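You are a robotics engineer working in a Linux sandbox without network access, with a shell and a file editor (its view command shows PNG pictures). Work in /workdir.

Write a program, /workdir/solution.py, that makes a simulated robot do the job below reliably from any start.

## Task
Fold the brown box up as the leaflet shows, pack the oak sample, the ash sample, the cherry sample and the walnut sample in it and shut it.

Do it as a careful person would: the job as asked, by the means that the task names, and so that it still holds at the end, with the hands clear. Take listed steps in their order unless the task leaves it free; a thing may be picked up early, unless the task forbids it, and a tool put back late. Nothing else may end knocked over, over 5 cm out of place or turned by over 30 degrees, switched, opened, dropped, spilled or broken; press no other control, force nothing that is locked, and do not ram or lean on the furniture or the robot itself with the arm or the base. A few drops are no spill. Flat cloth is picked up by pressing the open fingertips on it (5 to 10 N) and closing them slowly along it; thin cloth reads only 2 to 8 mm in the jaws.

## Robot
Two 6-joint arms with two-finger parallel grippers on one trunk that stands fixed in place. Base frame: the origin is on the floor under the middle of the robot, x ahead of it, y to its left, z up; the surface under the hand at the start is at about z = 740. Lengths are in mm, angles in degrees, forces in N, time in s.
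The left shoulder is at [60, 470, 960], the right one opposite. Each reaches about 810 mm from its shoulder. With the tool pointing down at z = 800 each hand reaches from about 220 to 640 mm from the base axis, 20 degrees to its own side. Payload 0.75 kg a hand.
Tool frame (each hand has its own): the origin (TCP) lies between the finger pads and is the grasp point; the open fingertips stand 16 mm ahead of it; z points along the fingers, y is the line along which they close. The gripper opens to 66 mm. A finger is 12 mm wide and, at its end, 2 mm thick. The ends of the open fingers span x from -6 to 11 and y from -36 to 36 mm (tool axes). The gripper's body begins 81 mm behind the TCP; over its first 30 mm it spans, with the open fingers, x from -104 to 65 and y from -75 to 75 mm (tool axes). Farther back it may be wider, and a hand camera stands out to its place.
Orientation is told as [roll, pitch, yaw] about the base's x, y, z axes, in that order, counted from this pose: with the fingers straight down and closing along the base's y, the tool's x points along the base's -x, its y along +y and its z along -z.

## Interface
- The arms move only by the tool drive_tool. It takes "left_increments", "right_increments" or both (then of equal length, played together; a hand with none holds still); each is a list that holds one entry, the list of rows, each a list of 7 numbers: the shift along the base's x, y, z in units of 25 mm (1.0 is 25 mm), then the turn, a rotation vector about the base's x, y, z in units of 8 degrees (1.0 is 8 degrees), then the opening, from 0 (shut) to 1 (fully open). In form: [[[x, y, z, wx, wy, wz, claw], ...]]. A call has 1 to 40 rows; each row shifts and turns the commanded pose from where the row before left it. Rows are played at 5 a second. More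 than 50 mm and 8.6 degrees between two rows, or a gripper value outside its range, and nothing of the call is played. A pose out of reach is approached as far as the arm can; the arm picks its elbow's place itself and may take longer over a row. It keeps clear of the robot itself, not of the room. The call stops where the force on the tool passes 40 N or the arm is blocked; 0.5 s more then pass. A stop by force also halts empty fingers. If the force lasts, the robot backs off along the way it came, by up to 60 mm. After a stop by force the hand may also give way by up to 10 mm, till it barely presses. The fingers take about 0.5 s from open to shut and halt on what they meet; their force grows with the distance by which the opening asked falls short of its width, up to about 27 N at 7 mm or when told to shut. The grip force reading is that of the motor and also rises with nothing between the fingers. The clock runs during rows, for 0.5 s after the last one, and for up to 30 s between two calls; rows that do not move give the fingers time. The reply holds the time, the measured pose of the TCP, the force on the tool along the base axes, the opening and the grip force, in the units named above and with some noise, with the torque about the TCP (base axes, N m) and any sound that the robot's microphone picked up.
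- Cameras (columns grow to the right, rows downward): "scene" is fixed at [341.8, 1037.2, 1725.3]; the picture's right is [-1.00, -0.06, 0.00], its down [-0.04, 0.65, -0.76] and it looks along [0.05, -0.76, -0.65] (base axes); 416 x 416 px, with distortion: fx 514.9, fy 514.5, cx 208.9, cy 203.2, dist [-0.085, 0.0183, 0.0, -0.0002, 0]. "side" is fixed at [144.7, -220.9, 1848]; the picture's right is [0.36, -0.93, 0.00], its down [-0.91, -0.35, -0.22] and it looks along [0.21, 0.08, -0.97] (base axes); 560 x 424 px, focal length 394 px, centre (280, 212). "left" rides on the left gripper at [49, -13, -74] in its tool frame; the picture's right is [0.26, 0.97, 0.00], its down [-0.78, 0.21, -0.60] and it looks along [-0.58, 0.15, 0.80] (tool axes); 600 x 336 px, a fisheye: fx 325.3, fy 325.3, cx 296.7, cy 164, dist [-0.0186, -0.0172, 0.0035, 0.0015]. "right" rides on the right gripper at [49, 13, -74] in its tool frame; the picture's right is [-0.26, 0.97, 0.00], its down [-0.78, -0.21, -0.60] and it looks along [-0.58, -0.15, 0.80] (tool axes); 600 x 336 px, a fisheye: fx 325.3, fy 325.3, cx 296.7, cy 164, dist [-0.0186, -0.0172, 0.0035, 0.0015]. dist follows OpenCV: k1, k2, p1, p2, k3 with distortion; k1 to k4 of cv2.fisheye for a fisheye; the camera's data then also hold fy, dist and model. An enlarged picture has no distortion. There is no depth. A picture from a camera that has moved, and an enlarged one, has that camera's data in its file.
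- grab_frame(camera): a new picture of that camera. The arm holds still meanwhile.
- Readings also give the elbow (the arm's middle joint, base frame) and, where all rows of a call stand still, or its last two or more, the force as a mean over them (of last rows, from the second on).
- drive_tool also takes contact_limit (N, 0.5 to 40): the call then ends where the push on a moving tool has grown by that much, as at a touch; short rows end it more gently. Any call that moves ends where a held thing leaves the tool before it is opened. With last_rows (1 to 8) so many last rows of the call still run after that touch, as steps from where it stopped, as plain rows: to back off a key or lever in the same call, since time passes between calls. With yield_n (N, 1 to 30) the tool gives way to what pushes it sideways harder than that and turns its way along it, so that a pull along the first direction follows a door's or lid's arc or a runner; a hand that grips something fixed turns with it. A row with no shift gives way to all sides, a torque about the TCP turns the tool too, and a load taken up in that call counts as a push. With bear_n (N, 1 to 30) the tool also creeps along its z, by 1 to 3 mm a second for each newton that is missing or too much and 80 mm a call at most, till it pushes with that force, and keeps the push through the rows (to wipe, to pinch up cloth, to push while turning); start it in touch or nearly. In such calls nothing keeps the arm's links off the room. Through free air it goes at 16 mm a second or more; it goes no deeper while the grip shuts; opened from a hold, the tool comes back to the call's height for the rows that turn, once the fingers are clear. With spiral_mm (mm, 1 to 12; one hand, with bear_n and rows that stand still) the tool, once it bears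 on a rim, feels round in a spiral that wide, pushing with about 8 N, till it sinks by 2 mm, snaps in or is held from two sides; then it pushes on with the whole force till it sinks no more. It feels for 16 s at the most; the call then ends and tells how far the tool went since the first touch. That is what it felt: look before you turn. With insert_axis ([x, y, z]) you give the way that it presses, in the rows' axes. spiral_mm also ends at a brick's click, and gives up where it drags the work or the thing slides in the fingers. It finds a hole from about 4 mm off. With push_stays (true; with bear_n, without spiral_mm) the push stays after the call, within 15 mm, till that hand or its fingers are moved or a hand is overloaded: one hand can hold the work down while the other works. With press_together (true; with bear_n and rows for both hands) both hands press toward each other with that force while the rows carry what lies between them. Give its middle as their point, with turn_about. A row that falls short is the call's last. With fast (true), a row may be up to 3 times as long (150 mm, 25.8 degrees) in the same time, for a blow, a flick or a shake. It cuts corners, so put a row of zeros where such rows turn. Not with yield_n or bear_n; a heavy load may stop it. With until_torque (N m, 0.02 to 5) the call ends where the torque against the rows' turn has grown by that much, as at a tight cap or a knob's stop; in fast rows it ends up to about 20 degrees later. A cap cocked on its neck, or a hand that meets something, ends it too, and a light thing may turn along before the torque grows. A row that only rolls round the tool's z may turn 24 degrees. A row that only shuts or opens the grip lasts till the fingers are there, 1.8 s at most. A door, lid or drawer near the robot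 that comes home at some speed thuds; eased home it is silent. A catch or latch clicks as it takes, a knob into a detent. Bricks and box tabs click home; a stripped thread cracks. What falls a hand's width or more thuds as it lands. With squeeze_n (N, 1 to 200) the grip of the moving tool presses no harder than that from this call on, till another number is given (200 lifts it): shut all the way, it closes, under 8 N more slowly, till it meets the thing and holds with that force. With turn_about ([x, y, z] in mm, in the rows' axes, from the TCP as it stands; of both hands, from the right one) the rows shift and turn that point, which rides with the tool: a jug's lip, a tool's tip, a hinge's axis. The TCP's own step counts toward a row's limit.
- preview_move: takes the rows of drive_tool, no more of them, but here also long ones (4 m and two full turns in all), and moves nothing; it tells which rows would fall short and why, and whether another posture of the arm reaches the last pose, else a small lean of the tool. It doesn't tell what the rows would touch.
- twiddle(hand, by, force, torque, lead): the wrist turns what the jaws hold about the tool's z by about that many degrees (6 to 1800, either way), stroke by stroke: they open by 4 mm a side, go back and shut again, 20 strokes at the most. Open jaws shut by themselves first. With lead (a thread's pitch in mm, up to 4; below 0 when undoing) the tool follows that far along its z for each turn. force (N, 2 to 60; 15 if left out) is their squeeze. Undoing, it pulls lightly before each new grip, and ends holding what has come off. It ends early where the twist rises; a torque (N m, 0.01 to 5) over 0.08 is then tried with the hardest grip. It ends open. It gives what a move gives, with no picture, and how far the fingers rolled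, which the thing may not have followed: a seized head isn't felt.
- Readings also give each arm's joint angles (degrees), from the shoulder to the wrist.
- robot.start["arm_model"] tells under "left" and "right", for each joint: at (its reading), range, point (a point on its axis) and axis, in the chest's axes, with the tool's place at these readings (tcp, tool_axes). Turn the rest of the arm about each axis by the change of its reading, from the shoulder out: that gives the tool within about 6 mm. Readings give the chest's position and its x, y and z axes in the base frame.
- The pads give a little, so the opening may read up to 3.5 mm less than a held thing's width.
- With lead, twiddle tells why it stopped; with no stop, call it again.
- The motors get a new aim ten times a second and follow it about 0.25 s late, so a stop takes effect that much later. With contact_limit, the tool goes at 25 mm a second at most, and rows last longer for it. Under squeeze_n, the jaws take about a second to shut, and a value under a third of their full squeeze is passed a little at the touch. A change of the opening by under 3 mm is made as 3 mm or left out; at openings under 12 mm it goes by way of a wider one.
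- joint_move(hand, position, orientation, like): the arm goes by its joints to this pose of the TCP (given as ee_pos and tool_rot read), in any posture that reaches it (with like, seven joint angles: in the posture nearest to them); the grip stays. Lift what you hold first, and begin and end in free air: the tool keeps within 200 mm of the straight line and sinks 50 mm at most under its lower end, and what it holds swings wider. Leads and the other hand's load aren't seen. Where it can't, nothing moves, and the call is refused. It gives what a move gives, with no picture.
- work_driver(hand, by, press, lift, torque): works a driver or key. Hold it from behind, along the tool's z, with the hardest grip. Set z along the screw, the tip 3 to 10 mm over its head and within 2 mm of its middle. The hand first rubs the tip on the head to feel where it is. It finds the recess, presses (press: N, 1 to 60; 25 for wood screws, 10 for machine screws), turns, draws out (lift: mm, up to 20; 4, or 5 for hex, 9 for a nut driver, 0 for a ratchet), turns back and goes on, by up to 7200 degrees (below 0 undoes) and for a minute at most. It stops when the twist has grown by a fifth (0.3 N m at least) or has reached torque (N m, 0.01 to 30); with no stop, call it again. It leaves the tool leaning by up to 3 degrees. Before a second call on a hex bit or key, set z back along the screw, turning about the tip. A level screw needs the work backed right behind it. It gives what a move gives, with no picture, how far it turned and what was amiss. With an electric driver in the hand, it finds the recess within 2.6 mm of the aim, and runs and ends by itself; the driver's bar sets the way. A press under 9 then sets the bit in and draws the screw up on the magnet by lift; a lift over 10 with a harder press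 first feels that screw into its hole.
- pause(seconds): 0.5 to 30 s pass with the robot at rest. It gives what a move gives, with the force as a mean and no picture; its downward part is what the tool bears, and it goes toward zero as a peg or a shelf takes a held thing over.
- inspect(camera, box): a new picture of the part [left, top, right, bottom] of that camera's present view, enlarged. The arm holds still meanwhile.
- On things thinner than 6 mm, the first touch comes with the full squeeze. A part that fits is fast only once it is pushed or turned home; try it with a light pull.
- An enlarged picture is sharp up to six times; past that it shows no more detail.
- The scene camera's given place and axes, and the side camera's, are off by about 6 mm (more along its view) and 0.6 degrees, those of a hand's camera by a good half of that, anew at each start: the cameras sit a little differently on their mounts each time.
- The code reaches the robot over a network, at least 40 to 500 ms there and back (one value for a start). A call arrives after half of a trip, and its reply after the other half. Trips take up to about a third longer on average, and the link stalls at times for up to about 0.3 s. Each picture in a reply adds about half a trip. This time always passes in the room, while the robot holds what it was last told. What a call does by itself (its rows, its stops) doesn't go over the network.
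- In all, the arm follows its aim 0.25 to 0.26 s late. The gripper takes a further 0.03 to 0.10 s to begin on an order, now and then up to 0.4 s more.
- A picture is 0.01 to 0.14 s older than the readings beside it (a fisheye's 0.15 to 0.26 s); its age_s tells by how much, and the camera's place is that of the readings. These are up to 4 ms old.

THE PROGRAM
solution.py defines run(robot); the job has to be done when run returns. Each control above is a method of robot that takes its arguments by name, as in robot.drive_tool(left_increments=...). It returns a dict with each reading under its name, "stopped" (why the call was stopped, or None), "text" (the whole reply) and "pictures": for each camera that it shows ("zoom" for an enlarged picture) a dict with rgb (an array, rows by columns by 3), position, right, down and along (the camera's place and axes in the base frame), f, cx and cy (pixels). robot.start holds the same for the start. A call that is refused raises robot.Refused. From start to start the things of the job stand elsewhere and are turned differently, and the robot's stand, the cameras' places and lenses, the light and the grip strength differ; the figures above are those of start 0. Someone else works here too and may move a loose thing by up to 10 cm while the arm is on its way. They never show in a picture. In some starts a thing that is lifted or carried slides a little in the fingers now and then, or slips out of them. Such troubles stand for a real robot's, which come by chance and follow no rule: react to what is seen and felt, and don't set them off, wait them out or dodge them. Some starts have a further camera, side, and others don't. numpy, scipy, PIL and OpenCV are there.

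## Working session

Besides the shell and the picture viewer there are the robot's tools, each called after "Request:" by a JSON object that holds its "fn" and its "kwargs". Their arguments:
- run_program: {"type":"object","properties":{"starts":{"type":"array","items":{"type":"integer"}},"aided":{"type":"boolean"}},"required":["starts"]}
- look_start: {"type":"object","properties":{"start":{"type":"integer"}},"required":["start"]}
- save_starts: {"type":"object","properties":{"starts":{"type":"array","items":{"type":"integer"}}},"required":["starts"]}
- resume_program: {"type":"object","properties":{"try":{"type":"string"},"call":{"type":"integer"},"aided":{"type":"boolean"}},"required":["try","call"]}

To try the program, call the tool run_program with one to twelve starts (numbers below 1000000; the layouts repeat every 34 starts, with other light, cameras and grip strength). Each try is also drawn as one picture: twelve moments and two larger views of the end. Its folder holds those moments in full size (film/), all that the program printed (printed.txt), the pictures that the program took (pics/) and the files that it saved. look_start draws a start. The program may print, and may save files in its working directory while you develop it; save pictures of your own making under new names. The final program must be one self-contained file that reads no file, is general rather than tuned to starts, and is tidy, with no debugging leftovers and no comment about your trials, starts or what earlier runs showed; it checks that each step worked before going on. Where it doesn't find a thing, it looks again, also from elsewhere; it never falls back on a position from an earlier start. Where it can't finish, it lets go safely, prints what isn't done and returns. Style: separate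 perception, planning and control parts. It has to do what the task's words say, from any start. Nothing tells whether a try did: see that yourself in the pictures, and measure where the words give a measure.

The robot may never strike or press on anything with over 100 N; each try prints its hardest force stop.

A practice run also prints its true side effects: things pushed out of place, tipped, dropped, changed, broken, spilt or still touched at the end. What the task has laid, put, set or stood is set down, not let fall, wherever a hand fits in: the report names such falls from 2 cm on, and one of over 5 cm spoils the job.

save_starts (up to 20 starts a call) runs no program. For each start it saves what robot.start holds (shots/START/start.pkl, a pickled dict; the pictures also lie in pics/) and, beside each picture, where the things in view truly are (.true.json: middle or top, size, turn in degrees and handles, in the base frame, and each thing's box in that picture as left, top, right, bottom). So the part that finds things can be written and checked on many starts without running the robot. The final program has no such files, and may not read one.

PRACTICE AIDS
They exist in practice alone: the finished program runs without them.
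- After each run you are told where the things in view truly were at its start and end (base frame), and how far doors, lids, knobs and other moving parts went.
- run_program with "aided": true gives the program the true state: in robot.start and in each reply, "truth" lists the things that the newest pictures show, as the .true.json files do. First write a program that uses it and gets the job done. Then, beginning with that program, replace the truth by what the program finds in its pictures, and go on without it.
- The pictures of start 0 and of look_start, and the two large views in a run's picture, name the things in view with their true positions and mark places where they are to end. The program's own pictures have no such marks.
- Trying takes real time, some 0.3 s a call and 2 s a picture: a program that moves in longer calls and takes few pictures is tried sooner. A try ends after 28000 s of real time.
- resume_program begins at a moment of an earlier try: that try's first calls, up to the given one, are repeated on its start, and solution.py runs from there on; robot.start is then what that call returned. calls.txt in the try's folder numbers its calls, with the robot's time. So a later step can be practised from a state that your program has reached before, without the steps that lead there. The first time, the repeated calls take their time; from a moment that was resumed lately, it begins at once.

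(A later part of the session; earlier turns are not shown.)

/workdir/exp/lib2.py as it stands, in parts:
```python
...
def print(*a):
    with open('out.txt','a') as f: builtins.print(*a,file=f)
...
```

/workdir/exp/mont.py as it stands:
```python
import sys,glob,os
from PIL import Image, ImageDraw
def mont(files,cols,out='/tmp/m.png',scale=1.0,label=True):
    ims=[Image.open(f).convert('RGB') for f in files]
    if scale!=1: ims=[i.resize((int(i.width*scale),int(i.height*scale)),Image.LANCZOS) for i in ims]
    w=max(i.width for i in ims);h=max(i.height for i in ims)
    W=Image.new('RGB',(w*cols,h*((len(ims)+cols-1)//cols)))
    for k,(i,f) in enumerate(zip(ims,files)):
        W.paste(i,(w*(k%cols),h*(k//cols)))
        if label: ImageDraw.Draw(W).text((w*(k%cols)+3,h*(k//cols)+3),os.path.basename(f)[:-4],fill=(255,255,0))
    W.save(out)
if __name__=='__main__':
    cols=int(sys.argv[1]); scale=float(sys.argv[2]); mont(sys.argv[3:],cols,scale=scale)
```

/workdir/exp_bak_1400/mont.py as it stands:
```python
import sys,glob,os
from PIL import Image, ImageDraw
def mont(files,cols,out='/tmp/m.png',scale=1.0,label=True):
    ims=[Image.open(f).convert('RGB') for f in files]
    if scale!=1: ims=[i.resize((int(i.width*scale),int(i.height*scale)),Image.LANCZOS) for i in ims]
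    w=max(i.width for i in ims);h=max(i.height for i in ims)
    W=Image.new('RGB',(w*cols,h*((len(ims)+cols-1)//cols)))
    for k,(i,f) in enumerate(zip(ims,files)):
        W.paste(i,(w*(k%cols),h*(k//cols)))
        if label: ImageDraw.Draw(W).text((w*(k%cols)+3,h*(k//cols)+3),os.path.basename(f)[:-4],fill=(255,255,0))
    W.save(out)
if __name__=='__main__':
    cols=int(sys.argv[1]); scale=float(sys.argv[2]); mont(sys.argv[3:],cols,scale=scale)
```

View /tmp/ends.png

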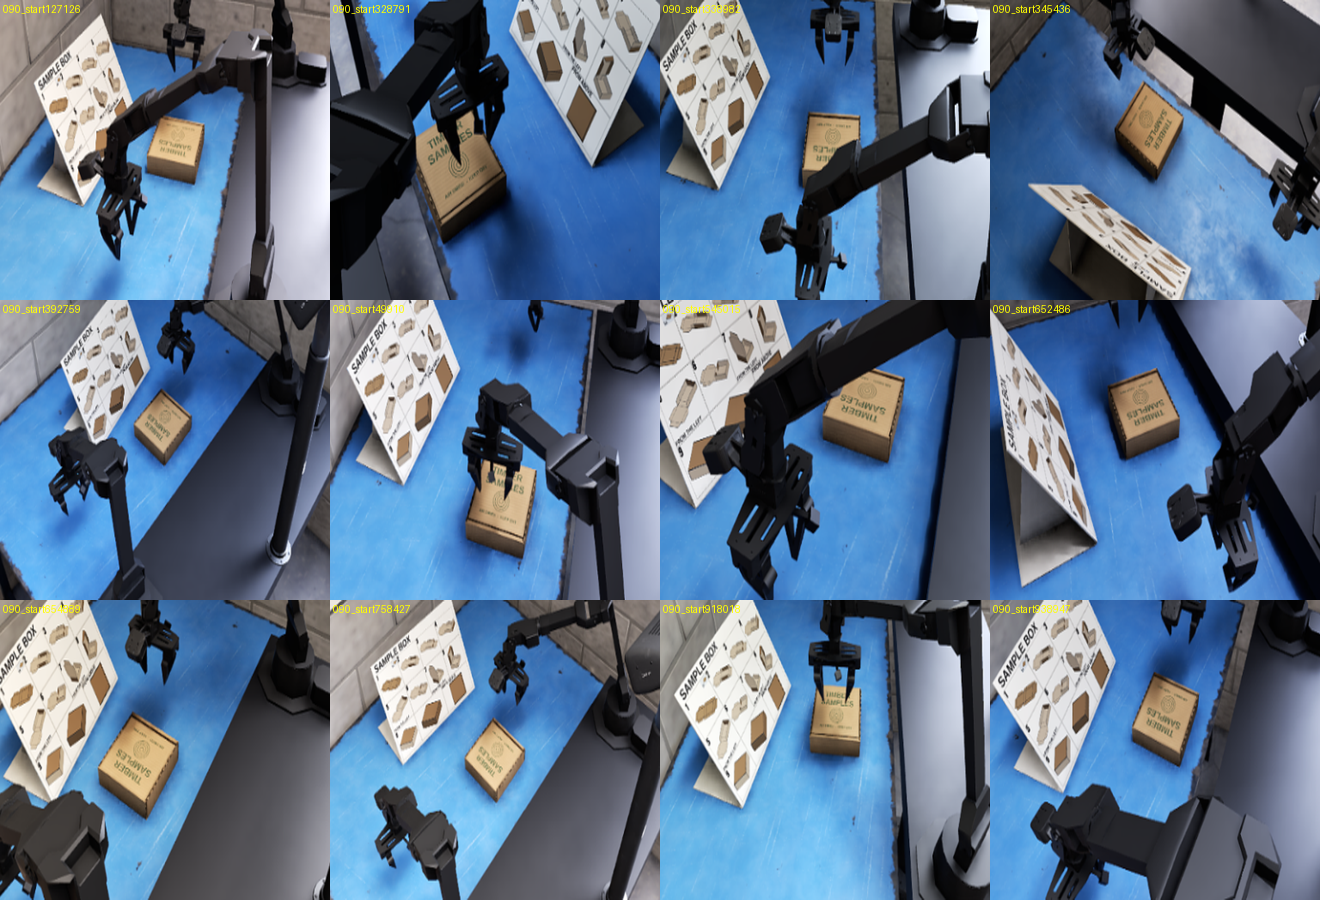

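```bash
cd /workdir && ls runs/003*/pics/*zoom.png; python3 exp/mont.py 3 0.6 runs/003*/pics/*zoom.png; python3 -c "
from PIL import Image; print(Image.open('/tmp/m.png').size)"
```

```text
runs/003_start2/pics/001_zoom.png
runs/003_start2/pics/002_zoom.png
runs/003_start2/pics/003_zoom.png
runs/003_start2/pics/004_zoom.png
runs/003_start2/pics/005_zoom.png
runs/003_start2/pics/008_zoom.png
runs/003_start2/pics/009_zoom.png
runs/003_start2/pics/010_zoom.png
(1008, 762)
```

View /tmp/m.png

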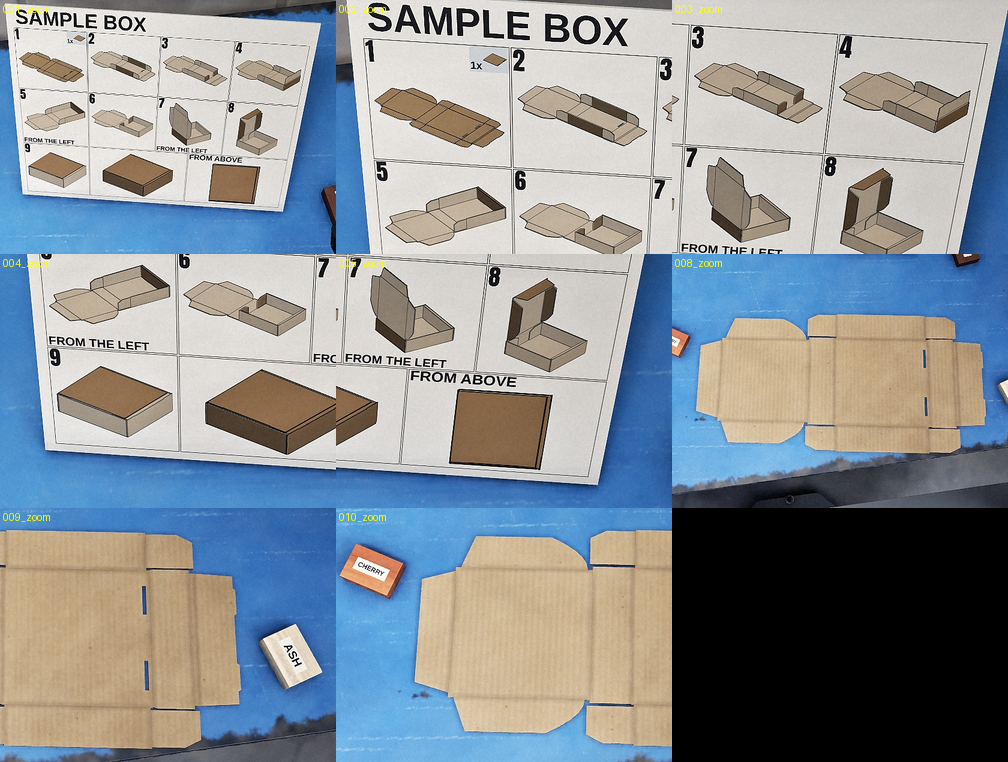

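```bash
cd /workdir && sed -n 1,135p src/40_planning.py; echo ......; sed -n 235,420p src/40_planning.py
```

```text
# ======================================================================================
# Planning
# ======================================================================================

class Aim:
    """A tool pose with the opening, and a push (base axes, N) that a point of the tool is to exert."""

    def __init__(self, tool, opening, push=(0, 0, 0), at=(0, 0, TIP)):
        self.tool, self.opening = tool, float(opening)
        self.push, self.at = np.array(push, float), np.array(at, float)

    def copy(self, opening=None, push=None, shift=(0, 0, 0)):
        return Aim(self.tool.shifted(shift), self.opening if opening is None else opening,
                   self.push if push is None else push, self.at)

    def placed(self, frame):
        """The same aim in the base frame. In a mirrored frame the two fingers change places."""
        tool, swap = frame @ self.tool, vec(1, np.sign(np.linalg.det(frame.R)), 1)
        return Aim(Pose(tool.p, tool.R * swap), self.opening, frame.R @ self.push, self.at * swap)

    def toward(self, other, t):
        tool = nudged(self.tool, t * np.r_[other.tool.p - self.tool.p, turn_between(self.tool.R, other.tool.R)])
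        return Aim(tool, *(a + t * (b - a) for a, b in
                           ((self.opening, other.opening), (self.push, other.push), (self.at, other.at))))


def distance(a, b):
    """How far two tool poses are apart, with a degree counted as a millimetre and a half."""
    return math.hypot(np.linalg.norm(a.p - b.p), 1.5 * np.linalg.norm(turn_between(a.R, b.R)))


def straight(start, aims, speed=1.0):
    """One aim for each row, along straight pieces, with a gentle start and end."""
    aims = [start, *aims]
    lengths = [max(np.linalg.norm(b.tool.p - a.tool.p) / 12, np.linalg.norm(turn_between(a.tool.R, b.tool.R)) / 4,
                   abs(b.opening - a.opening) / 25, np.linalg.norm(b.push - a.push) / 7, 1e-3) / speed
               for a, b in zip(aims, aims[1:])]
    marks = np.r_[0, np.cumsum(lengths)]
    places = np.interp(eased(marks[-1]) * marks[-1], marks, np.arange(len(aims)))
    return [aims[i].toward(aims[i + 1], s - i) for s in places for i in [min(int(s), len(aims) - 2)]]


def eased(rows):
    """Shares of a way at the end of each row, for a way that takes so many rows at full speed."""
    steps = np.ones(math.ceil(rows) + (rows > 2))
    if rows > 2:
        steps[[0, -1]] = 0.5
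    return np.cumsum(steps) / steps.sum()


# Outermost points of the gripper with its cameras, in the tool's frame.
HULL = np.array([(x, s * y, z) for s in (1, -1) for x, y, z in
                 [(6, 36, 17), (-6, 36, 17), (20, 76, -72), (-20, 76, -72), (20, 76, -100), (-20, 76, -100),
                  (65, 28, -66), (65, 28, -88), (-60, 25, -115), (-113, 25, -115), (-113, 25, -158)]], float)


def clearance(box, angles, start, end, least):
    """How high the fingertips have to go between two points, to pass over the box."""
    poses = panel_poses(angles)
    points = box @ np.vstack([poses[name] @ RIMS[name][0][1] for name in PANELS])
    way = (end - start)[:2]
    shares = np.clip((points - start)[:, :2] @ way / (way @ way + 1), 0, 1)
    near = np.linalg.norm((points - start)[:, :2] - shares[:, None] * way, axis=1) < 110
    return max(least, points[near, 2].max(initial=0) - TABLE_Z + 30)


def posture(hand, tool):
    """The joint angles for a pose that the arm has to take."""
    q = arm_joints(hand, tool)
    if q is None:
        raise Trouble(f"the {hand} hand cannot reach {np.round(tool.p)}")
    return q


def within_reach(hand, tool, reach=592.0):
    """The pose drawn toward the shoulder, on its level, as far as the arm needs."""
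    wrist = tool.p - HAND * tool.R[:, 2] - SHOULDER[hand]
    excess = np.linalg.norm(wrist[:2]) - math.sqrt(max(reach ** 2 - wrist[2] ** 2, 0.0))
    return tool.shifted(-max(excess, 0.0) * unit(wrist * vec(1, 1, 0)))


def detour(hand, start, end, height):
    """A way through free air: up, across by the joints and down."""
    def raised(aim):
        tool = aim.tool.shifted(Z * max(0.0, TABLE_Z + height - (aim.tool @ HULL)[:, 2].min()))
        return Aim(within_reach(hand, tool), aim.opening, at=aim.at)

    first, last = raised(start), raised(end)
    q0, q1 = posture(hand, first.tool), posture(hand, last.tool)
    across = [raised(Aim(arm_chain(hand, q0 + t * (q1 - q0))[0], first.opening + t * (last.opening - first.opening)))
              for t in np.linspace(0, 1, 13)[1:]]
    return straight(start, [first, *across, end], speed=1.8)


def upright(camera_side):
    """Fingers straight down, with the hand's camera toward this side."""
    return np.column_stack([camera_side, np.cross(-Z, camera_side), -Z])


def leaning(R, toward, degrees):
    """The same hand with its upper end leant toward a level direction."""
    return turn(np.cross(Z, toward), degrees) @ R


def fingertip(point, R, opening=0.0, side=None, push=(0, 0, 0)):
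    """The aim that puts the shut fingers' tip, or that of the open finger on this side, at a point."""
    at = vec(0, 0 if side is None else np.sign(R[:, 1] @ side) * opening / 2, TIP)
    return Aim(Pose(point - R @ at, R), opening, push, at)


def facing(hand, point, lean=0.0, tilt=0.0, spin=0.0):
    """The arm's easiest orientation at a point, leant toward its shoulder, tilted aside and spun about the fingers."""
    back = unit((SHOULDER[hand] - point) * vec(1, 1, 0))
    return turn(back, SENSE[hand] * tilt) @ leaning(turn(Z, SENSE[hand] * spin) @ upright(back), back, lean)


def comfortable(hand, tool):
    """Whether the arm takes this pose, and one above it, with room to spare.

    That is, in its joints, toward its own stand, and toward the far side of the table, where the leaflet leans.
    """
    x, y, z = (tool @ HULL).T
    near = np.hypot(x - SHOULDER[hand][0], y - SHOULDER[hand][1]).min() < 90 or (x[z < 900] < 190).any()
    far = (x > np.where(np.abs(y) < 340, max(585, tool.p[0] + 25) + 0.3 * (z - TABLE_Z), np.inf))[2:].any()
    postures = [arm_joints(hand, tool.shifted(up * Z)) for up in (0, 100)]
    low, high = (JOINT_RANGE + (8, -8)).T
    return not near and not far and all(q is not None and q[2] > 33 and q[4] > 14 and ((low < q) & (q < high)).all()
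                                        for q in postures)


def viewing(point, R, distance):
    """The aim from which the hand's camera sees a point between the open fingers, from this distance."""
    return Aim(Pose(point - R @ (vec(49, 0, -74) + distance * vec(-0.5, 0, 0.865)), R), OPENING)
......
def pressing(spot, toward, lean, press):
    """Both fingertips on the card at a spot, the hand leaning out of the other's way."""
    R = leaning(upright(Y), toward, lean)
    at = vec(5.5 * toward[1], 0, TIP)
    return Aim(Pose(spot + CARD * Z - R @ at, R), 50.0, -press * Z, at)


def crease_moment(angle, length):
    """What it takes, in N mm, to fold a crease of this length to an angle."""
    return 0.8 * length * min(1.0, (angle + 5) / 20)


class Fold:
    """The aims, in the box's frame, that raise a flat panel and fold it over."""

    def __init__(self, name, crease, outward, width, length, R, inset=10.0, stiff_from=180.0, lean=0.0):
        self.name, self.crease, self.outward, self.R = name, crease, outward, R
        self.width, self.length, self.inset, self.stiff_from, self.lean = width, length, inset, stiff_from, lean
        self.span = width + inset - 1

    def nip(self, roll, opening, lift=0.0, out=0.0, press=0.0, inward=0.0):
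        """One finger presses inside the crease; the other takes the free edge and rises as the hand rolls."""
        R = leaning(self.R, -self.outward, roll)
        return fingertip(self.crease + (out - self.inset) * self.outward + (CARD + lift) * Z, R, opening,
                         -self.outward, -press * Z - inward * self.outward)

    def direction(self, angle):
        return self.outward * math.cos(math.radians(angle)) + Z * math.sin(math.radians(angle))

    def outer_tip(self, point, angle, push):
        """While the panel is low, the hand may lean outward, so that its inner finger does not drag on the card."""
        R = leaning(self.R, self.outward, np.interp(angle, (20, 55), (self.lean, 0)))
        return fingertip(point, R, OPENING, self.outward, push)

    def foot(self, out, press=0.0, inward=0.0):
        """The outer fingertip on the table, so far beyond the free edge."""
        return self.outer_tip(self.crease + (self.width + out) * self.outward + (press == 0) * 4 * Z, 0,
                              -press * Z - inward * self.outward)

    def behind(self, angle, depth=10.0, gap=0.0, effort=1.0):
        """The outer finger lies behind the panel at this angle, its tip so deep below the free edge."""
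        normal = self.direction(angle + 90)
        edge = self.crease + CARD / 2 * (Z - normal) + (self.width - 1.5 + gap) * self.direction(angle)
        moment = crease_moment(angle, self.length) * (1 + max(0.0, angle - self.stiff_from) / 4)
        push = effort * (normal * moment / (self.width - depth) - self.direction(angle) * np.interp(angle, (55, 85), (4, 0)))
        return self.outer_tip(edge - depth * self.direction(max(angle, 83.5)), angle, push)


def side_fold(side, y):
    """Far over, a side gets stiff, as its ears come to bear on the flat walls."""
    return Fold("side" + TAG[side], vec(side * FLOOR_X, y, 0), side * X, 50.5, 176, upright(Y), 13, stiff_from=134)


def wing_fold(side):
    return Fold("wing" + TAG[side], vec(side * 82, 236, 0), side * X, 42.2, 161, upright(-Y), 15, lean=6)


def flap_fold():
    return Fold("flap", vec(0, 314.6, 0), Y, 41.6, 155, upright(-X))


def ear_aim(side, end, angle, effort=1.0):
    """A fingertip low down behind the ear of this side (-1, 1) and end of the box, with the ear at this angle."""
    along, ahead = (turn(Z, side * end * a) @ (end * Y) for a in (angle, angle + 90))
    point = vec(side * 90, end * 88.2, 12 + 13 * max(0.0, -side * along[0])) + 47 * along - CARD / 2 * ahead
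    lean = (22 if side > 0 else np.interp(angle, (0, 90), (0, 16))) * end * Y + 12 * side * X * (end * along[1])
    R = leaning(turn(Z, side * end * max(angle, 0) / 2) @ upright(end * Y), lean, np.linalg.norm(lean))
    return fingertip(point, R, 45.0, -ahead, effort * ahead * crease_moment(max(angle, 0), 70) / 47)


def rising(angle):
    """The direction of a panel in front of the box that has been raised to this angle."""
    return vec(0, -math.cos(math.radians(angle)), math.sin(math.radians(angle)))


def on_roll(raised, top, inner, place):
    """A point on the outside of the inner wall, so far from its crease, with the three front creases at these angles."""
    return (vec(0, -FLOOR_Y, CARD / 2) + WALL * rising(raised) + 6.9 * rising(raised + top)
            + place * rising(raised + top + inner) - CARD / 2 * rising(raised + top + inner + 90))


def on_wall(raised, height):
    """A point on the outside of the front wall."""
    return vec(0, -FLOOR_Y, CARD / 2) + height * rising(raised) - CARD / 2 * rising(raised + 90)


def at_front(lean):
    """The jaws closing along the box, the hand leaning away from its front."""
    return leaning(upright(-X), -Y, lean)


def scooping_aim(raised, top, inner, push=0.0, gap=0.0):
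    """The outer finger under the inner wall's edge."""
    direction = raised + top + inner
    tip = on_roll(raised, top, inner, 48 + gap) - 9 * rising(max(direction, 48.5))
    return fingertip(tip, at_front(35), OPENING, -Y, push * rising(direction + 90))


def leading_aim(raised, top, inner, opening, push=(0, 0), gap=0.0):
    """The back of the finger on the box's side leads the inner wall's edge up and over."""
    direction = raised + top + inner
    tip = on_roll(raised, top, inner, 48 + gap) - 16 * rising(max(direction, np.interp(direction, (50, 100), (104, 116))))
    return fingertip(tip - 2 * Y, at_front(np.interp(direction, (50, 100), (12, 0))), opening, Y, (0, *push))


def curling_aim(raised, top, inner, force, gap=0.0):
    """That finger's tip pushes the inner wall toward the front wall's foot, so that the top's outer crease gives."""
    tip = on_roll(raised, top, inner, 33) - gap * rising(raised + top + inner + 90)
    return fingertip(tip, at_front(0), 50, Y, force * unit(on_wall(raised, 0) - tip))


def raising_aim(raised, push=2.5, gap=0.0):
    """The outer finger under the front wall, the other beyond the inner wall."""
    tip = on_wall(raised, WALL + 1) - 10 * rising(max(raised, 54.5)) - gap * Y
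    return fingertip(tip, at_front(42), OPENING, -Y, push * rising(raised + 90))


def folding_aim(top, inner, press, gap=0.0, place=39.0):
    """One fingertip on the upright front wall, the other on the inner wall, so far from its crease."""
    tip = on_roll(90, top, inner, place) - gap * rising(180 + top + inner)
    other = on_wall(90, min(38.0, tip[2] - 3.5))
    span = tip - other
    return fingertip(other, at_front(math.degrees(math.atan2(span[2], span[1]))), np.linalg.norm(span), -Y, -press * Z)


def pinching_aim(height, opening, lean, press=0.0):
    """The jaws on the foot of the front wall and of the inner wall."""
    return fingertip(vec(0, max(opening, 10) / 2 - 93.1, height), at_front(lean), opening, push=-press * Z)


def opening_out(angle):
    """The direction of a panel behind the box that has been raised to this angle."""
    return vec(0, math.cos(math.radians(angle)), math.sin(math.radians(angle)))


def on_lid(back, lid, place, flap=0.0, down=0.0):
    """A point in the lid so far from its hinge, or from there down the flap, with the creases at these angles."""
    return (vec(0, FLOOR_Y, CARD / 2) + WALL * opening_out(back) + place * opening_out(back + lid)
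            + down * opening_out(back + lid + flap))


def lifting_aim(back, opening, gap=0.0):
    """The jaws on the folded flap, with the back wall at this angle."""
    lid = min(back / 2, 9.0)
    along = 64 + 0.6 * (back + lid)
    tip = on_lid(back, lid, LID, along - back - lid, 17 + gap)
    return fingertip(tip, leaning(upright(-X), Y, 90 - along), opening, push=min(back / 10, 1.5) * opening_out(back + lid))


# From this angle on, the lid's crease counts as bent.
BENT = 15.0


def swinging_aim(angle, flip=1, bent=0.0):
    """Both fingertips behind the lid, with the back wall's and the lid's creases together at this angle.

    A lid whose crease is bent already gets pushed at its hinge until the back wall stands, lest its wings hit the ears.
    """
    back = min(angle - max(min(0.1 * angle, 10), bent), 90)
    place, push = np.interp(angle, (62, 95, 150), (150, 105, 70)), np.interp(angle, (10, 30, 95, 150), (0, 0.8, 1.2, 1.7))
    if bent > BENT:
        outward = np.clip((angle - min(92 + bent, 139)) / 10, 0, 1)
        place, push = 4 + 66 * outward, np.interp(back, (45, 90), (0, 2.5)) - 0.8 * outward
    behind = opening_out(angle - 90)
    tip = on_lid(back, angle - back, place) + CARD / 2 * behind
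    R, at = leaning(upright(flip * Y), Y, np.interp(angle, (100, 150), (45, 51))), vec(-5.5 * flip, 0, TIP)
    return Aim(Pose(tip - R @ at, R), OPENING, -behind * push, at)


def tucking_aim(ajar, flap, down=28.0, gap=0.0):
    """One fingertip on the lid, which is ajar by this angle, the other so far down the flap, folded to its angle."""
    opening, lid = 52.0, 90 - ajar
    outside = opening_out(lid + flap)
    tip = on_lid(90, lid, LID, flap, down) + CARD / 2 * outside
    drop = (on_lid(90, lid, LID) - tip) @ opening_out(lid) + CARD / 2
    R = leaning(upright(-X), -Y, math.degrees(math.asin(drop / opening)) - ajar)
    push = -opening_out(lid) - outside * np.interp(flap, (55, 92), (0, 125)) / max(down, 24)
    return fingertip(tip + gap * Z, R, opening, -Y, push * (gap == 0))


def backstop_aim(y, height, press=0.0):
    """Both fingertips behind the back wall."""
    R, at = leaning(upright(-Y), Y, 15), vec(5.5, 0, TIP)
    return Aim(Pose(vec(0, y, height) - R @ at, R), OPENING, -press * Z, at)
```

```bash
cd /workdir && cat src/00_head.py; grep -n "^def \|^class \|^    def " src/10_geometry.py src/20_vision.py | cut -d: -f2- | cut -c1-140; cat exp/mk2.py
```

```text
"""Fold a roll-end mailer box from its flat blank, pack four wood samples in it and shut it.

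Lengths are in mm, angles in degrees. The parts are: geometry, perception, planning, control and the job.
"""
import math
import re
from contextlib import suppress
from functools import partial

import cv2
import numpy as np
from scipy.optimize import least_squares, linear_sum_assignment
from scipy.spatial.transform import Rotation


class Trouble(Exception):
    """A step did not come off."""


class Slipped(Trouble):
    """What a hand carried has left it."""
10:def vec(*values):
14:def unit(v):
19:def turn(axis, degrees):
27:def turn_by(rotvec):
31:def turn_between(start, end):
36:def wrap(degrees):
40:class Pose:
43:    def __init__(self, p=(0, 0, 0), R=np.eye(3)):
47:    def __matmul__(self, other):
52:    def inverse(self):
55:    def shifted(self, by):
59:    def yaw(self):
63:def nudged(pose, by):
68:def on_table(x, y, yaw):
72:def box_frame(x, y, yaw):
88:def _whole(half):
92:def _panels():
127:def panel_poses(angles):
150:def arm_chain(hand, q):
164:def arm_joints(hand, tool):
7:class View:
13:    def __init__(self, picture, name, joints=None):
27:    def project(self, points, pose=None):
49:    def contains(self, pixels, margin=1.0):
52:    def sample(self, pixels, layer=None):
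58:def blueness(colour):
63:def table_like(colour):
68:def card_like(colour):
73:def wood_like(colour):
78:def table_grid(step, low=(100, -760), high=(900, 760), z=TABLE_Z):
83:def find_blank(views, step=5.0):
102:def _rim(outline, spacing=4.0):
116:def silhouette(view, camera, angles, scale=1, names=PANELS):
130:def edge_offsets(view, pixels, normals, reach, inside=card_like):
147:def outline_points(view, camera, angles):
160:    def covered(distance):
170:def softened(residuals, scale):
179:class Survey:
186:    def __init__(self):
190:    def forget(self):
197:    def box(self):
200:    def offsets(self, hand):
203:    def unsettle(self, mm, degrees, box=None):
209:    def camera(self, view, state=None):
217:    def camera_in_box(self, view, state=None):
221:    def absorb(self, view):
251:    def follow(self, view):
261:    def missing(self, view):
267:    def seek(self, views, angles):
278:    def coverage(self, views, box, angles):
283:    def fitting(self, views, shapes):
288:    def relocate(self, views, shapes):
297:    def crease_angle(self, view, name, top=112):
301:    def ear_angle(self, view, name):
"""mk2.py [last] [RUN START[,START] INDEX]: dev build; with RUN: to be resumed before step INDEX"""
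import sys,glob,os
state={}; last=int(sys.argv[1]) if len(sys.argv)>1 else 99
if len(sys.argv)>2:
  for st in sys.argv[3].split(','):
    d=glob.glob(f'/workdir/runs/{int(sys.argv[2]):03d}_start{st}')[0]
    L=[l for l in open(d+'/state.txt') if l.split()[1]==sys.argv[4]][-1].split()
    t=float(L[2]); state[t]=L[3]
    calls=[l.split() for l in open(d+'/calls.txt')]
    c=min((c for c in calls if c[0].isdigit()),key=lambda c:abs(float(c[1])-t+0.1))
    print('resume',d.split('/')[-1],c[:2],t)
SRC=''.join(open(f).read() for f in sorted(glob.glob('/workdir/src/*.py')))
for a,b in (("        if np.median(np.abs(fit.fun[:-6])) > 0.4","        self.quality = (clear.sum(), len(clear), np.median(np.abs(fit.fun[:-6])) * 1.4, np.linalg.norm(x))\n"),("        return [shape for shape, score in zip","        self.scores = scores\n")):
    assert SRC.count(a)==1; SRC=SRC.replace(a,b+a)
open('/workdir/solution.py','w').write(SRC+f'STATE={state!r}\nLAST={last}\n'+open('/workdir/exp/lib2.py').read()+(open(os.environ['EXTRA']).read() if 'EXTRA' in os.environ else ''))
```

```bash
cd /workdir && sed -n 76,140p src/10_geometry.py; sed -n 112,330p src/20_vision.py; cat exp/lib2.py
```

```text
    """
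    R = turn(Z, yaw)
    return Pose((x, y, TABLE_Z), R * vec(math.copysign(1, R[0, 0]), 1, 1))


CARD = 3.0
FLOOR_X, FLOOR_Y, WALL, LID = 86.5, 91.6, 50.0, 173.0
TAG = {1: "+", -1: "-"}
SAMPLE, LABEL = vec(66, 46, 20), vec(45, 17)
SAMPLE_CORNERS = SAMPLE * np.array([(x, y, z) for z in (0, 1) for x, y in ((.5, .5), (-.5, .5), (-.5, -.5), (.5, -.5))])


def _whole(half):
    return half + [(-x, y) for x, y in reversed(half)]


def _panels():
    """name: (parent, point on the crease, crease's axis, outline on the flat blank)"""
    panels = {
        "floor": (None, (0, 0), X, _whole([(86.5, -91.6), (86.5, 91.6)])),
        "front": ("floor", (0, -91.6), -X, _whole([(88.5, -142.0), (88.5, -97.0), (86.5, -91.6)])),
        "top": ("front", (0, -141.6), -X, _whole([(84.3, -148.5), (84.8, -141.6)])),
        "inner": ("top", (0, -148.5), -X, _whole([(29, -196.6), (33, -199.6), (62, -199.6), (66, -196.6),
                                                   (80.5, -196.6), (84.2, -148.5)])),
        "back": ("floor", (0, 91.6), X, _whole([(86.8, 91.6), (86.8, 141.6)])),
        "lid": ("back", (0, 141.6), X, _whole([(83, 141.6), (83, 314.6)])),
        "flap": ("lid", (0, 314.6), X, _whole([(77.5, 314.6), (65.4, 356.2)])),
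    }
    for s, tag in TAG.items():
        def flip(points):
            return [(s * x, y) for x, y in points][::s]
        panels["side" + tag] = ("floor", (s * 86.5, 0), -s * Y,
                                flip([(86.5, -88.2), (137, -88.2), (137, 88.2), (86.5, 88.2)]))
        panels["front ear" + tag] = ("side" + tag, (s * 112, -88.2), -X,
                                     flip([(90.3, -148), (124.5, -148), (135.1, -128.5), (135.1, -88.2), (90.3, -88.2)]))
        panels["back ear" + tag] = ("side" + tag, (s * 112, 88.2), X,
                                    flip([(90.2, 88.2), (135, 88.2), (135, 125), (125, 145), (90.2, 145)]))
        panels["wing" + tag] = ("lid", (s * 82, 228), -s * Y,
                                flip([(82, 147.5), (90.8, 149.7), (97.5, 154), (107.5, 164.5), (116.4, 178),
                                      (124.2, 193.6), (124.2, 291.2), (82, 308.6)]))
    return panels


PANELS = _panels()

# What the front and the lid may look like when they are let go.
FRONT_SHAPES = [dict(front=89.5, top=89.5, inner=89.5)] + [dict(front=angle, top=60, inner=50) for angle in range(15, 80, 5)]
LID_SHAPES = [dict(back=back, lid=gape - back, flap=np.interp(gape, (155, 165), (56, 88)))
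              for gape in range(0, 181, 4) for back in [np.interp(gape, (0, 52, 106, 150), (0, 52, 52, 88))]]


def panel_poses(angles):
    """For each panel, the pose that takes its place on the flat blank to its place at these crease angles."""
    poses = {}
    for name, (parent, point, axis, _) in PANELS.items():
        if parent is None:
            poses[name] = Pose()
            continue
        R = turn(axis, angles.get(name, 0.0))
        crease = vec(*point, CARD / 2)
        poses[name] = poses[parent] @ Pose(crease - R @ crease, R)
    return poses


# The arms: waist, shoulder, elbow, forearm roll, wrist pitch, wrist roll.

RIMS = {name: _rim(np.array(panel[3], float)) for name, panel in PANELS.items()}


def silhouette(view, camera, angles, scale=1, names=PANELS):
    """Mask of these panels of the box in a picture; the camera's pose is given in the box's frame."""
    mask = np.zeros((view.size[::-1] * scale).astype(int), np.uint8)
    poses = panel_poses(angles)
    for name in names:
        pixels = view.project(poses[name] @ RIMS[name][0], camera)
        pixels = pixels[:, (pixels[..., 0] > -1e3).all(0)]
        if pixels.shape[1] > 2:
            pixels = np.round((np.clip(pixels, -3e3, 3e3) * scale - 0.5) * 8).astype(np.int32)
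            for face in (pixels[0], pixels[1], (pixels[0] + pixels[1]) // 2):
                cv2.fillPoly(mask, [np.ascontiguousarray(face)], 1, shift=3)
    return mask


def edge_offsets(view, pixels, normals, reach, inside=card_like):
    """How far along its normal each pixel is from a step from a thing to the table, and where there is a clear one."""
    steps = np.arange(-reach - 4, reach + 4.01, 0.5)
    colour = view.sample(pixels[:, None] + steps[None, :, None] * normals[:, None])
    contrast = colour[..., 2] - colour[..., 0]
    inner, outer = slice(0, -12), slice(12, None)
    fits = inside(colour)[:, inner] & table_like(colour)[:, outer]
    rise = np.where(fits, contrast[:, 8:-4] - contrast[:, 4:-8], -1.0)
    rise = rise * np.exp(-0.5 * (steps[6:-6] / (1.2 * reach)) ** 2)
    index = rise.argmax(1)
    rows = np.arange(len(pixels))
    window = contrast[rows[:, None], index[:, None] + np.arange(13)]
    slope = np.maximum(np.diff(window, axis=1), 0) ** 2 + 1e-6
    offset = steps[index] + 0.25 + 0.5 * (slope @ np.arange(12)) / slope.sum(1)
    return offset, (rise[rows, index] > 4) & view.contains(pixels + offset[:, None] * normals, 4)


def outline_points(view, camera, angles):
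    """Points of the box that lie on its outline in a picture, with pixels and outward normals."""
    poses = panel_poses(angles)
    points = np.vstack([(poses[name] @ RIMS[name][0]).reshape(-1, 3) for name in PANELS])
    runs = np.vstack([RIMS[name][1].reshape(-1, 3) @ poses[name].R.T for name in PANELS])
    pixels = view.project(points, camera)
    along = view.project(points + runs, camera) - pixels
    length = np.linalg.norm(along, axis=1)
    keep = view.contains(pixels, 8) & (length > 0.05) & (length < 20)
    points, pixels = points[keep], pixels[keep]
    across = along[keep][:, ::-1] * vec(1, -1) / length[keep, None]
    mask = silhouette(view, camera, angles, 3)

    def covered(distance):
        columns, rows = ((pixels + distance * across) * 3).astype(int).T
        return mask[rows, columns] > 0

    ahead = ~covered(0.6) & ~covered(4) & covered(-4)
    behind = ~covered(-0.6) & ~covered(-4) & covered(4)
    across[behind] *= -1
    return points[ahead | behind], pixels[ahead | behind], across[ahead | behind]


def softened(residuals, scale):
    """Residuals whose squares add up to a loss that grows only slowly for outliers."""
    return np.sign(residuals) * np.sqrt(np.log1p((residuals / scale) ** 2))


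# With a larger share of table in the box's place, the box is not where it is thought to be.
ASKEW = 0.08


class Survey:
    """A Kalman filter over the joints' reading errors, the cameras' mounting errors and the box's place."""

    SLOTS = {"left": slice(0, 12), "right": slice(12, 24), "scene": slice(24, 30), "side": slice(30, 36)}
    BOX = slice(36, 39)
    PICTURE_NOISE = np.diag(vec(0.6, 0.6, 0.6, 0.12, 0.12, 0.12) ** 2)

    def __init__(self):
        self.angles = {}
        self.forget()

    def forget(self):
        arm = [0.8, 0.8, 0.8, 2.0, 2.0, 2.0] + [2.5] * 3 + [0.35] * 3
        fixed = [7.0] * 3 + [0.7] * 3
        self.state = np.zeros(39)
        self.spread = np.diag(np.square(arm * 2 + fixed * 2 + [0.0] * 3))

    @property
    def box(self):
        return box_frame(*self.state[self.BOX])

    def offsets(self, hand):
        return self.state[self.SLOTS[hand]][:6]

    def unsettle(self, mm, degrees, box=None):
        """The box may have moved by about so much, from where it was or from a new guess."""
        if box is not None:
            self.state[self.BOX] = (*box.p[:2], box.yaw)
        self.spread[self.BOX, self.BOX] += np.diag(vec(mm, mm, degrees) ** 2)

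    def camera(self, view, state=None):
        """Where the camera truly was."""
        errors = (self.state if state is None else state)[self.SLOTS[view.name]]
        if view.joints is None:
            return nudged(view.pose, errors)
        mount = arm_chain(view.name, view.joints)[0].inverse() @ view.pose
        return arm_chain(view.name, view.joints + errors[:6])[0] @ nudged(mount, errors[6:])

    def camera_in_box(self, view, state=None):
        state = self.state if state is None else state
        return box_frame(*state[self.BOX]).inverse() @ self.camera(view, state)

    def absorb(self, view):
        """Fits the box's outline to a picture and learns from it. Tells whether it fitted."""
        guess = self.camera_in_box(view)
        moved = [self.camera_in_box(view, self.state + 0.01 * e) for e in np.eye(len(self.state))]
        slope = np.array([np.r_[m.p - guess.p, turn_between(guess.R, m.R)] for m in moved]).T / 0.01
        expected = slope @ self.spread @ slope.T + self.PICTURE_NOISE
        root = np.linalg.cholesky(expected)
        x = np.zeros(6)
        for reach in (36, 24, 16, 10, 6, 4, 3):
            points, pixels, normals = outline_points(view, nudged(guess, root @ x), self.angles)
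            if len(points) < 25:
                return False
            offset, clear = edge_offsets(view, pixels, normals, reach)
            if clear.sum() < 25:
                return False
            points, normals, found = points[clear], normals[clear], (pixels + offset[:, None] * normals)[clear]

            def misfit(x):
                gaps = ((view.project(points, nudged(guess, root @ x)) - found) * normals).sum(1)
                return np.r_[0.5 * softened(gaps, max(0.7, reach / 5)), x]

            fit = least_squares(misfit, x, max_nfev=20)
            x = fit.x
        if np.median(np.abs(fit.fun[:-6])) > 0.4 or np.linalg.norm(x) > 7:
            return False
        gain = self.spread @ slope.T @ np.linalg.inv(expected)
        self.state = self.state + gain @ root @ x
        self.spread = self.spread - gain @ (expected - root @ np.linalg.inv(fit.jac.T @ fit.jac) @ root.T) @ gain.T
        return True

    def follow(self, view):
        """Absorbs a picture of a box that may have moved a little or, failing that, more. Tells whether it fitted."""
        for mm, degrees in ((3, 1), (15, 5)):
            spread = self.spread.copy()
            self.unsettle(mm, degrees)
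            if self.absorb(view):
                return True
            self.spread = spread
        return False

    def missing(self, view):
        """The share of the box, as far as a picture should show it, in whose place there is table."""
        mask = cv2.erode(silhouette(view, self.camera_in_box(view), self.angles), np.ones((5, 5)))
        seen = view.card[mask > 0]
        return (seen < 0).sum() / (np.abs(seen).sum() + 300)

    def seek(self, views, angles):
        """The pose near the last one in which a box folded like this covers the most card and the least table."""
        poses = panel_poses(angles)
        points = np.vstack([poses[name] @ (0.8 * rim[1, ::6] + 0.2 * rim[1].mean(0)) for name, (rim, _) in RIMS.items()])
        shifts = table_grid(10, (-120, -120), (121, 121), 0).reshape(-1, 1, 3)
        frames = [box_frame(*self.box.p[:2], self.box.yaw + spin) for spin in range(-32, 33, 4)]
        scores = np.array([sum(view.sample(view.project(frame @ points + shifts, self.camera(view)), view.card).sum(1)
                               for view in views) for frame in frames])
        frame, shift = np.unravel_index(scores.argmax(), scores.shape)
        return frames[frame].shifted(shifts[shift, 0])

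    def coverage(self, views, box, angles):
        """How much more card than table the pictures show in the place of such a box, but for its floppy ears."""
        outline = partial(silhouette, names=[name for name in PANELS if "ear" not in name])
        return sum(view.card[outline(view, box.inverse() @ self.camera(view), angles) > 0].sum() for view in views)

    def fitting(self, views, shapes):
        """Those of these sets of crease angles with which the box fits the pictures."""
        scores = np.array([self.coverage(views, self.box, {**self.angles, **shape}) for shape in shapes])
        return [shape for shape, score in zip(shapes, scores) if score > scores.max() - 100]

    def relocate(self, views, shapes):
        """Finds the box roughly where it may have moved far, and may have sprung into another of these shapes."""
        for _ in range(3 if shapes else 1):
            forms = [self.angles] + [{**self.angles, **shape} for shape in shapes and self.fitting(views, shapes)[:1]]
            guesses = [(box, angles) for angles in forms for box in (self.box, self.seek(views, angles))]
            box, angles = max(guesses, key=lambda guess: self.coverage(views, *guess))
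            self.angles.update(angles)
            self.unsettle(0, 0, box)

    def crease_angle(self, view, name, top=112):
        """The highest angle of a crease that fits the box's outline in a picture."""
        return self.fitting([view], [{name: angle} for angle in range(0, top + 1, 2)])[-1][name]

    def ear_angle(self, view, name):
        """An ear is seen against card: this is the angle at which its rim lies on the strongest edges."""
        camera, points, runs = self.camera_in_box(view), RIMS[name][0].mean(0), RIMS[name][1][0]
        free = (np.abs(points[:, 1]) > FLOOR_Y + 15) & runs.any(1)

        def strength(angle):
            pose = panel_poses({**self.angles, name: angle})[name]
            pixels = view.project(pose @ points[free], camera)
            along = view.project(pose @ (points + runs)[free], camera) - pixels
            across = along[:, ::-1] * vec(1, -1) / (np.linalg.norm(along, axis=1, keepdims=True) + 1e-6)
            colour = view.sample(pixels[:, None] + np.arange(-6, 7, 3)[:, None] * across[:, None])
            steps = np.abs(np.diff(np.log(colour + 10), axis=1)).max(2).sum(1)
            lit = colour.max(2).min(1) > 22
            return np.minimum(steps[lit], 0.8).sum() / (lit.sum() + 6)

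        return max(range(-45, 124, 3), key=strength)

import builtins, signal, pickle, base64, traceback, sys, zlib, time
np.set_printoptions(precision=1, suppress=True, linewidth=200)
def _dog(*a): raise SystemExit('watchdog')
signal.signal(signal.SIGALRM,_dog); signal.alarm(3000)
def print(*a):
    with open('out.txt','a') as f: builtins.print(*a,file=f)
def _tag():
    f=sys._getframe(2); names=[]
    while f:
        n=f.f_code.co_name
        if n not in ('move','travel','play','_logged','<listcomp>','<dictcomp>','run','<module>','shift','look_at') and 'self' in f.f_locals and type(f.f_locals['self']).__name__ in ('Rig','Folder','Packer','Scout','Job'): names.append(n)
        f=f.f_back
    return '<'.join(names[:2])
def angles(r,mirror=False):
    T=r.get('truth',[])
    return ' '.join(f"{''.join(w[0] for w in t['name'].split()[2:])}={t['now']:.0f}" for t in T if 'now' in t and abs(t['now'])>1)
def boxerr(rig,r):
    for t in r.get('truth',[]):
        if t['name']=='brown box':
            B=rig.survey.box; d=B.R.T@(np.array(t['centre'])-B.p); return f"B({d[0]:.0f},{d[1]:.0f},{wrap(t['yaw']-B.yaw):.0f}{'/t%s'%t['tilt'] if t.get('tilt') else ''})"
    return ''
def samples(r): return ' '.join(f"{t['name'][:3]}{[int(x) for x in t['centre']]}{t['yaw']:.0f}/{t.get('tilt')}" for t in r.get('truth',[]) if t['name'].endswith('sample') and 'goal' not in t['name'])
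def _i(v): return '['+' '.join(f'{x:.0f}' for x in v)+']'
def st(rig,tag,*arms):
    B=rig.survey.box.inverse(); s=f"{rig.reply['clock']:.0f} {tag}"
    for a in arms: s+=f" {a.hand[0].upper()}{_i(B@(a.tool@a.aim.at))} e{_i(B.R@(a.tool@a.aim.at-a.aim.tool@a.aim.at))} F{_i(B.R@a.force)} w{a.width:.0f}"
    print(s,angles(rig.reply),boxerr(rig,rig.reply),' '.join(l[:80] for l in rig.reply.get('text','').split('\n') if 'heard' in l.lower() or 'short' in l.lower()),samples(rig.reply) if any(k in tag for k in ('stow','take','slide','set_down','park')) else '')
_play,_drive,_look,_absorb=Rig.play,Rig.drive,Rig.look,Survey.absorb
def _logged(self,ways,*a,**k):
    try: _play(self,ways,*a,**k)
    finally: st(self,_tag(),*ways)
def _drove(self,rows,**k):
    _drive(self,rows,**k)
    with open('log.pkl','ab') as f: pickle.dump(({h:dict(order=a.order,goal=a.goal,heading=a.heading,joints=a.joints,push=a.aim.push,at=a.aim.at,moved=a in rows) for h,a in self.arms.items()},{a:v for a,v in self.reply.items() if a!='pictures'},self.survey.state),f)
    if self.reply['stopped'] or 'out of reach' in self.reply['text']: print('STOP',self.reply['stopped'],[l[:200] for l in self.reply['text'].split('\n') if 'reach' in l])
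def _looked(self,camera):
    r=self.robot.grab_frame(camera=camera); v=View(r['pictures'][camera],camera,self.arms[camera].joints if camera in self.arms else None)
    with open('looks.pkl','ab') as f: pickle.dump(dict(tag=_tag(),name=camera,joints=v.joints,clock=self.reply['clock'],state=self.survey.state.copy(),spread=self.survey.spread.copy(),angles=dict(self.survey.angles),truth=r.get('truth'),position=v.pose.p),f)
    global _last; _last=(self,r)
    return v
_last=None
def _absorbed(self,view,*a,**k):
    self.quality=(0,0,0,0); before=self.state[36:].copy(); ok=_absorb(self,view,*a,**k)
    print('  see',view.name,ok,np.array(self.quality),self.state[36:],self.state[36:]-before,boxerr(*_last) if _last else ''); return ok
_anchor=Arm.anchor
def _anchored(self,*a):
    before=self.order.copy(); _anchor(self,*a)
    with open('anchors.pkl','ab') as f: pickle.dump(dict(hand=self.hand,before=before,after=self.order,heading=self.heading,joints=self.joints,push=self.aim.push,force=self.force,tag=_tag(),by=sys._getframe(1).f_code.co_name),f)
Arm.anchor=_anchored
Rig.play,Rig.drive,Rig.look,Survey.absorb=_logged,_drove,_looked,_absorbed
def _wrap(cls,name,fmt):
    f=getattr(cls,name)
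    def g(self,*a,**k):
        r=f(self,*a,**k); print('  '+name,fmt(self,r,*a),'|',angles(_last[1]) if _last and name!='missing' else ''); return r
    setattr(cls,name,g)
_wrap(Survey,'missing',lambda s,r,v:f'{v.name} {r:.3f}')
_wrap(Survey,'seek',lambda s,r,v,a:f'{_i(r.p[:2])} {r.yaw:.0f} was {s.state[36:]}')
_wrap(Survey,'ear_angle',lambda s,r,v,n:f'{n} {r}')
_wrap(Survey,'fitting',lambda s,r,v,sh:f"{[{k:round(x) for k,x in q.items()} for q in (r[0],r[-1])]}"+(f' margin {s.scores[0]-s.scores[1:].max():.0f}' if sh is FRONT_SHAPES else ''))
def dump(job,index):
    rig,scout,packer=job.rig,job.scout,job.packer; c=scout.chart
    s=dict(index=index,survey=rig.survey.__dict__,samples={n:(p.p,p.R) for n,p in scout.samples.items()},scout={k:v for k,v in scout.__dict__.items() if k not in ('rig','survey','samples','chart') and not callable(v)},bare=c and c.bare,
        packer={k:v for k,v in packer.__dict__.items() if k not in ('rig','survey','scout')},laid_out=job.folder.laid_out,clicks=rig.clicks,
        arms={h:dict(order=a.order,goal=a.goal,heading=a.heading,opening=a.opening,aim=(a.aim.tool.p,a.aim.tool.R,a.aim.opening,a.aim.push,a.aim.at)) for h,a in rig.arms.items()})
    rig.reply=rig.robot.pause(seconds=0.5)
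    builtins.print('CMD',index,rig.reply['clock'],base64.b64encode(zlib.compress(pickle.dumps(s))).decode(),file=open('state.txt','a'))
def run(robot):
    t0=time.time(); first=0
    if STATE: robot.start=dict(robot.pause(seconds=0.5),pictures={})
    job=Job(robot); rig,scout,packer=job.rig,job.scout,job.packer
    if STATE:
        s=pickle.loads(zlib.decompress(base64.b64decode(STATE[min(STATE,key=lambda t:abs(t+0.8-robot.start['clock']))]))); rig.survey.__dict__.update(s['survey']); first=s['index']
        job.folder.angles=rig.survey.angles; job.folder.laid_out=s['laid_out']; rig.clicks=s['clicks']
        for h,a in rig.arms.items():
            d=s['arms'][h]; p,R,*rest=d.pop('aim'); a.__dict__.update(d); a.aim=Aim(Pose(p,R),*rest)
        scout.__dict__.update(s['scout']); packer.__dict__.update(s['packer']); scout.samples={n:Pose(*v) for n,v in s['samples'].items()}
        scout.chart=Chart([],rig.survey); scout.chart.bare=s['bare']
    if 'hook' in globals(): hook(job)
    for index,(what,step) in enumerate(job.steps()):
        if not first<=index<=LAST: continue
        if index>first: dump(job,index)
        print(f'== {index} {what} real {time.time()-t0:.0f}',samples(rig.reply))
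        try: ok=job.attempt(what,step)
        except Exception as e: ok=False; print(traceback.format_exc())
        if not ok: print('FAILED',index,what); break
        if index==0: print('offsets',scout.cameras,rig.survey.state[:6],rig.survey.state[12:18],{n:_i(p.p[:2]) for n,p in scout.samples.items()})
    r=robot.grab_frame(camera='scene')
    print(f"END real {time.time()-t0:.0f} clock {rig.reply['clock']:.0f}",angles(r),samples(r))
```

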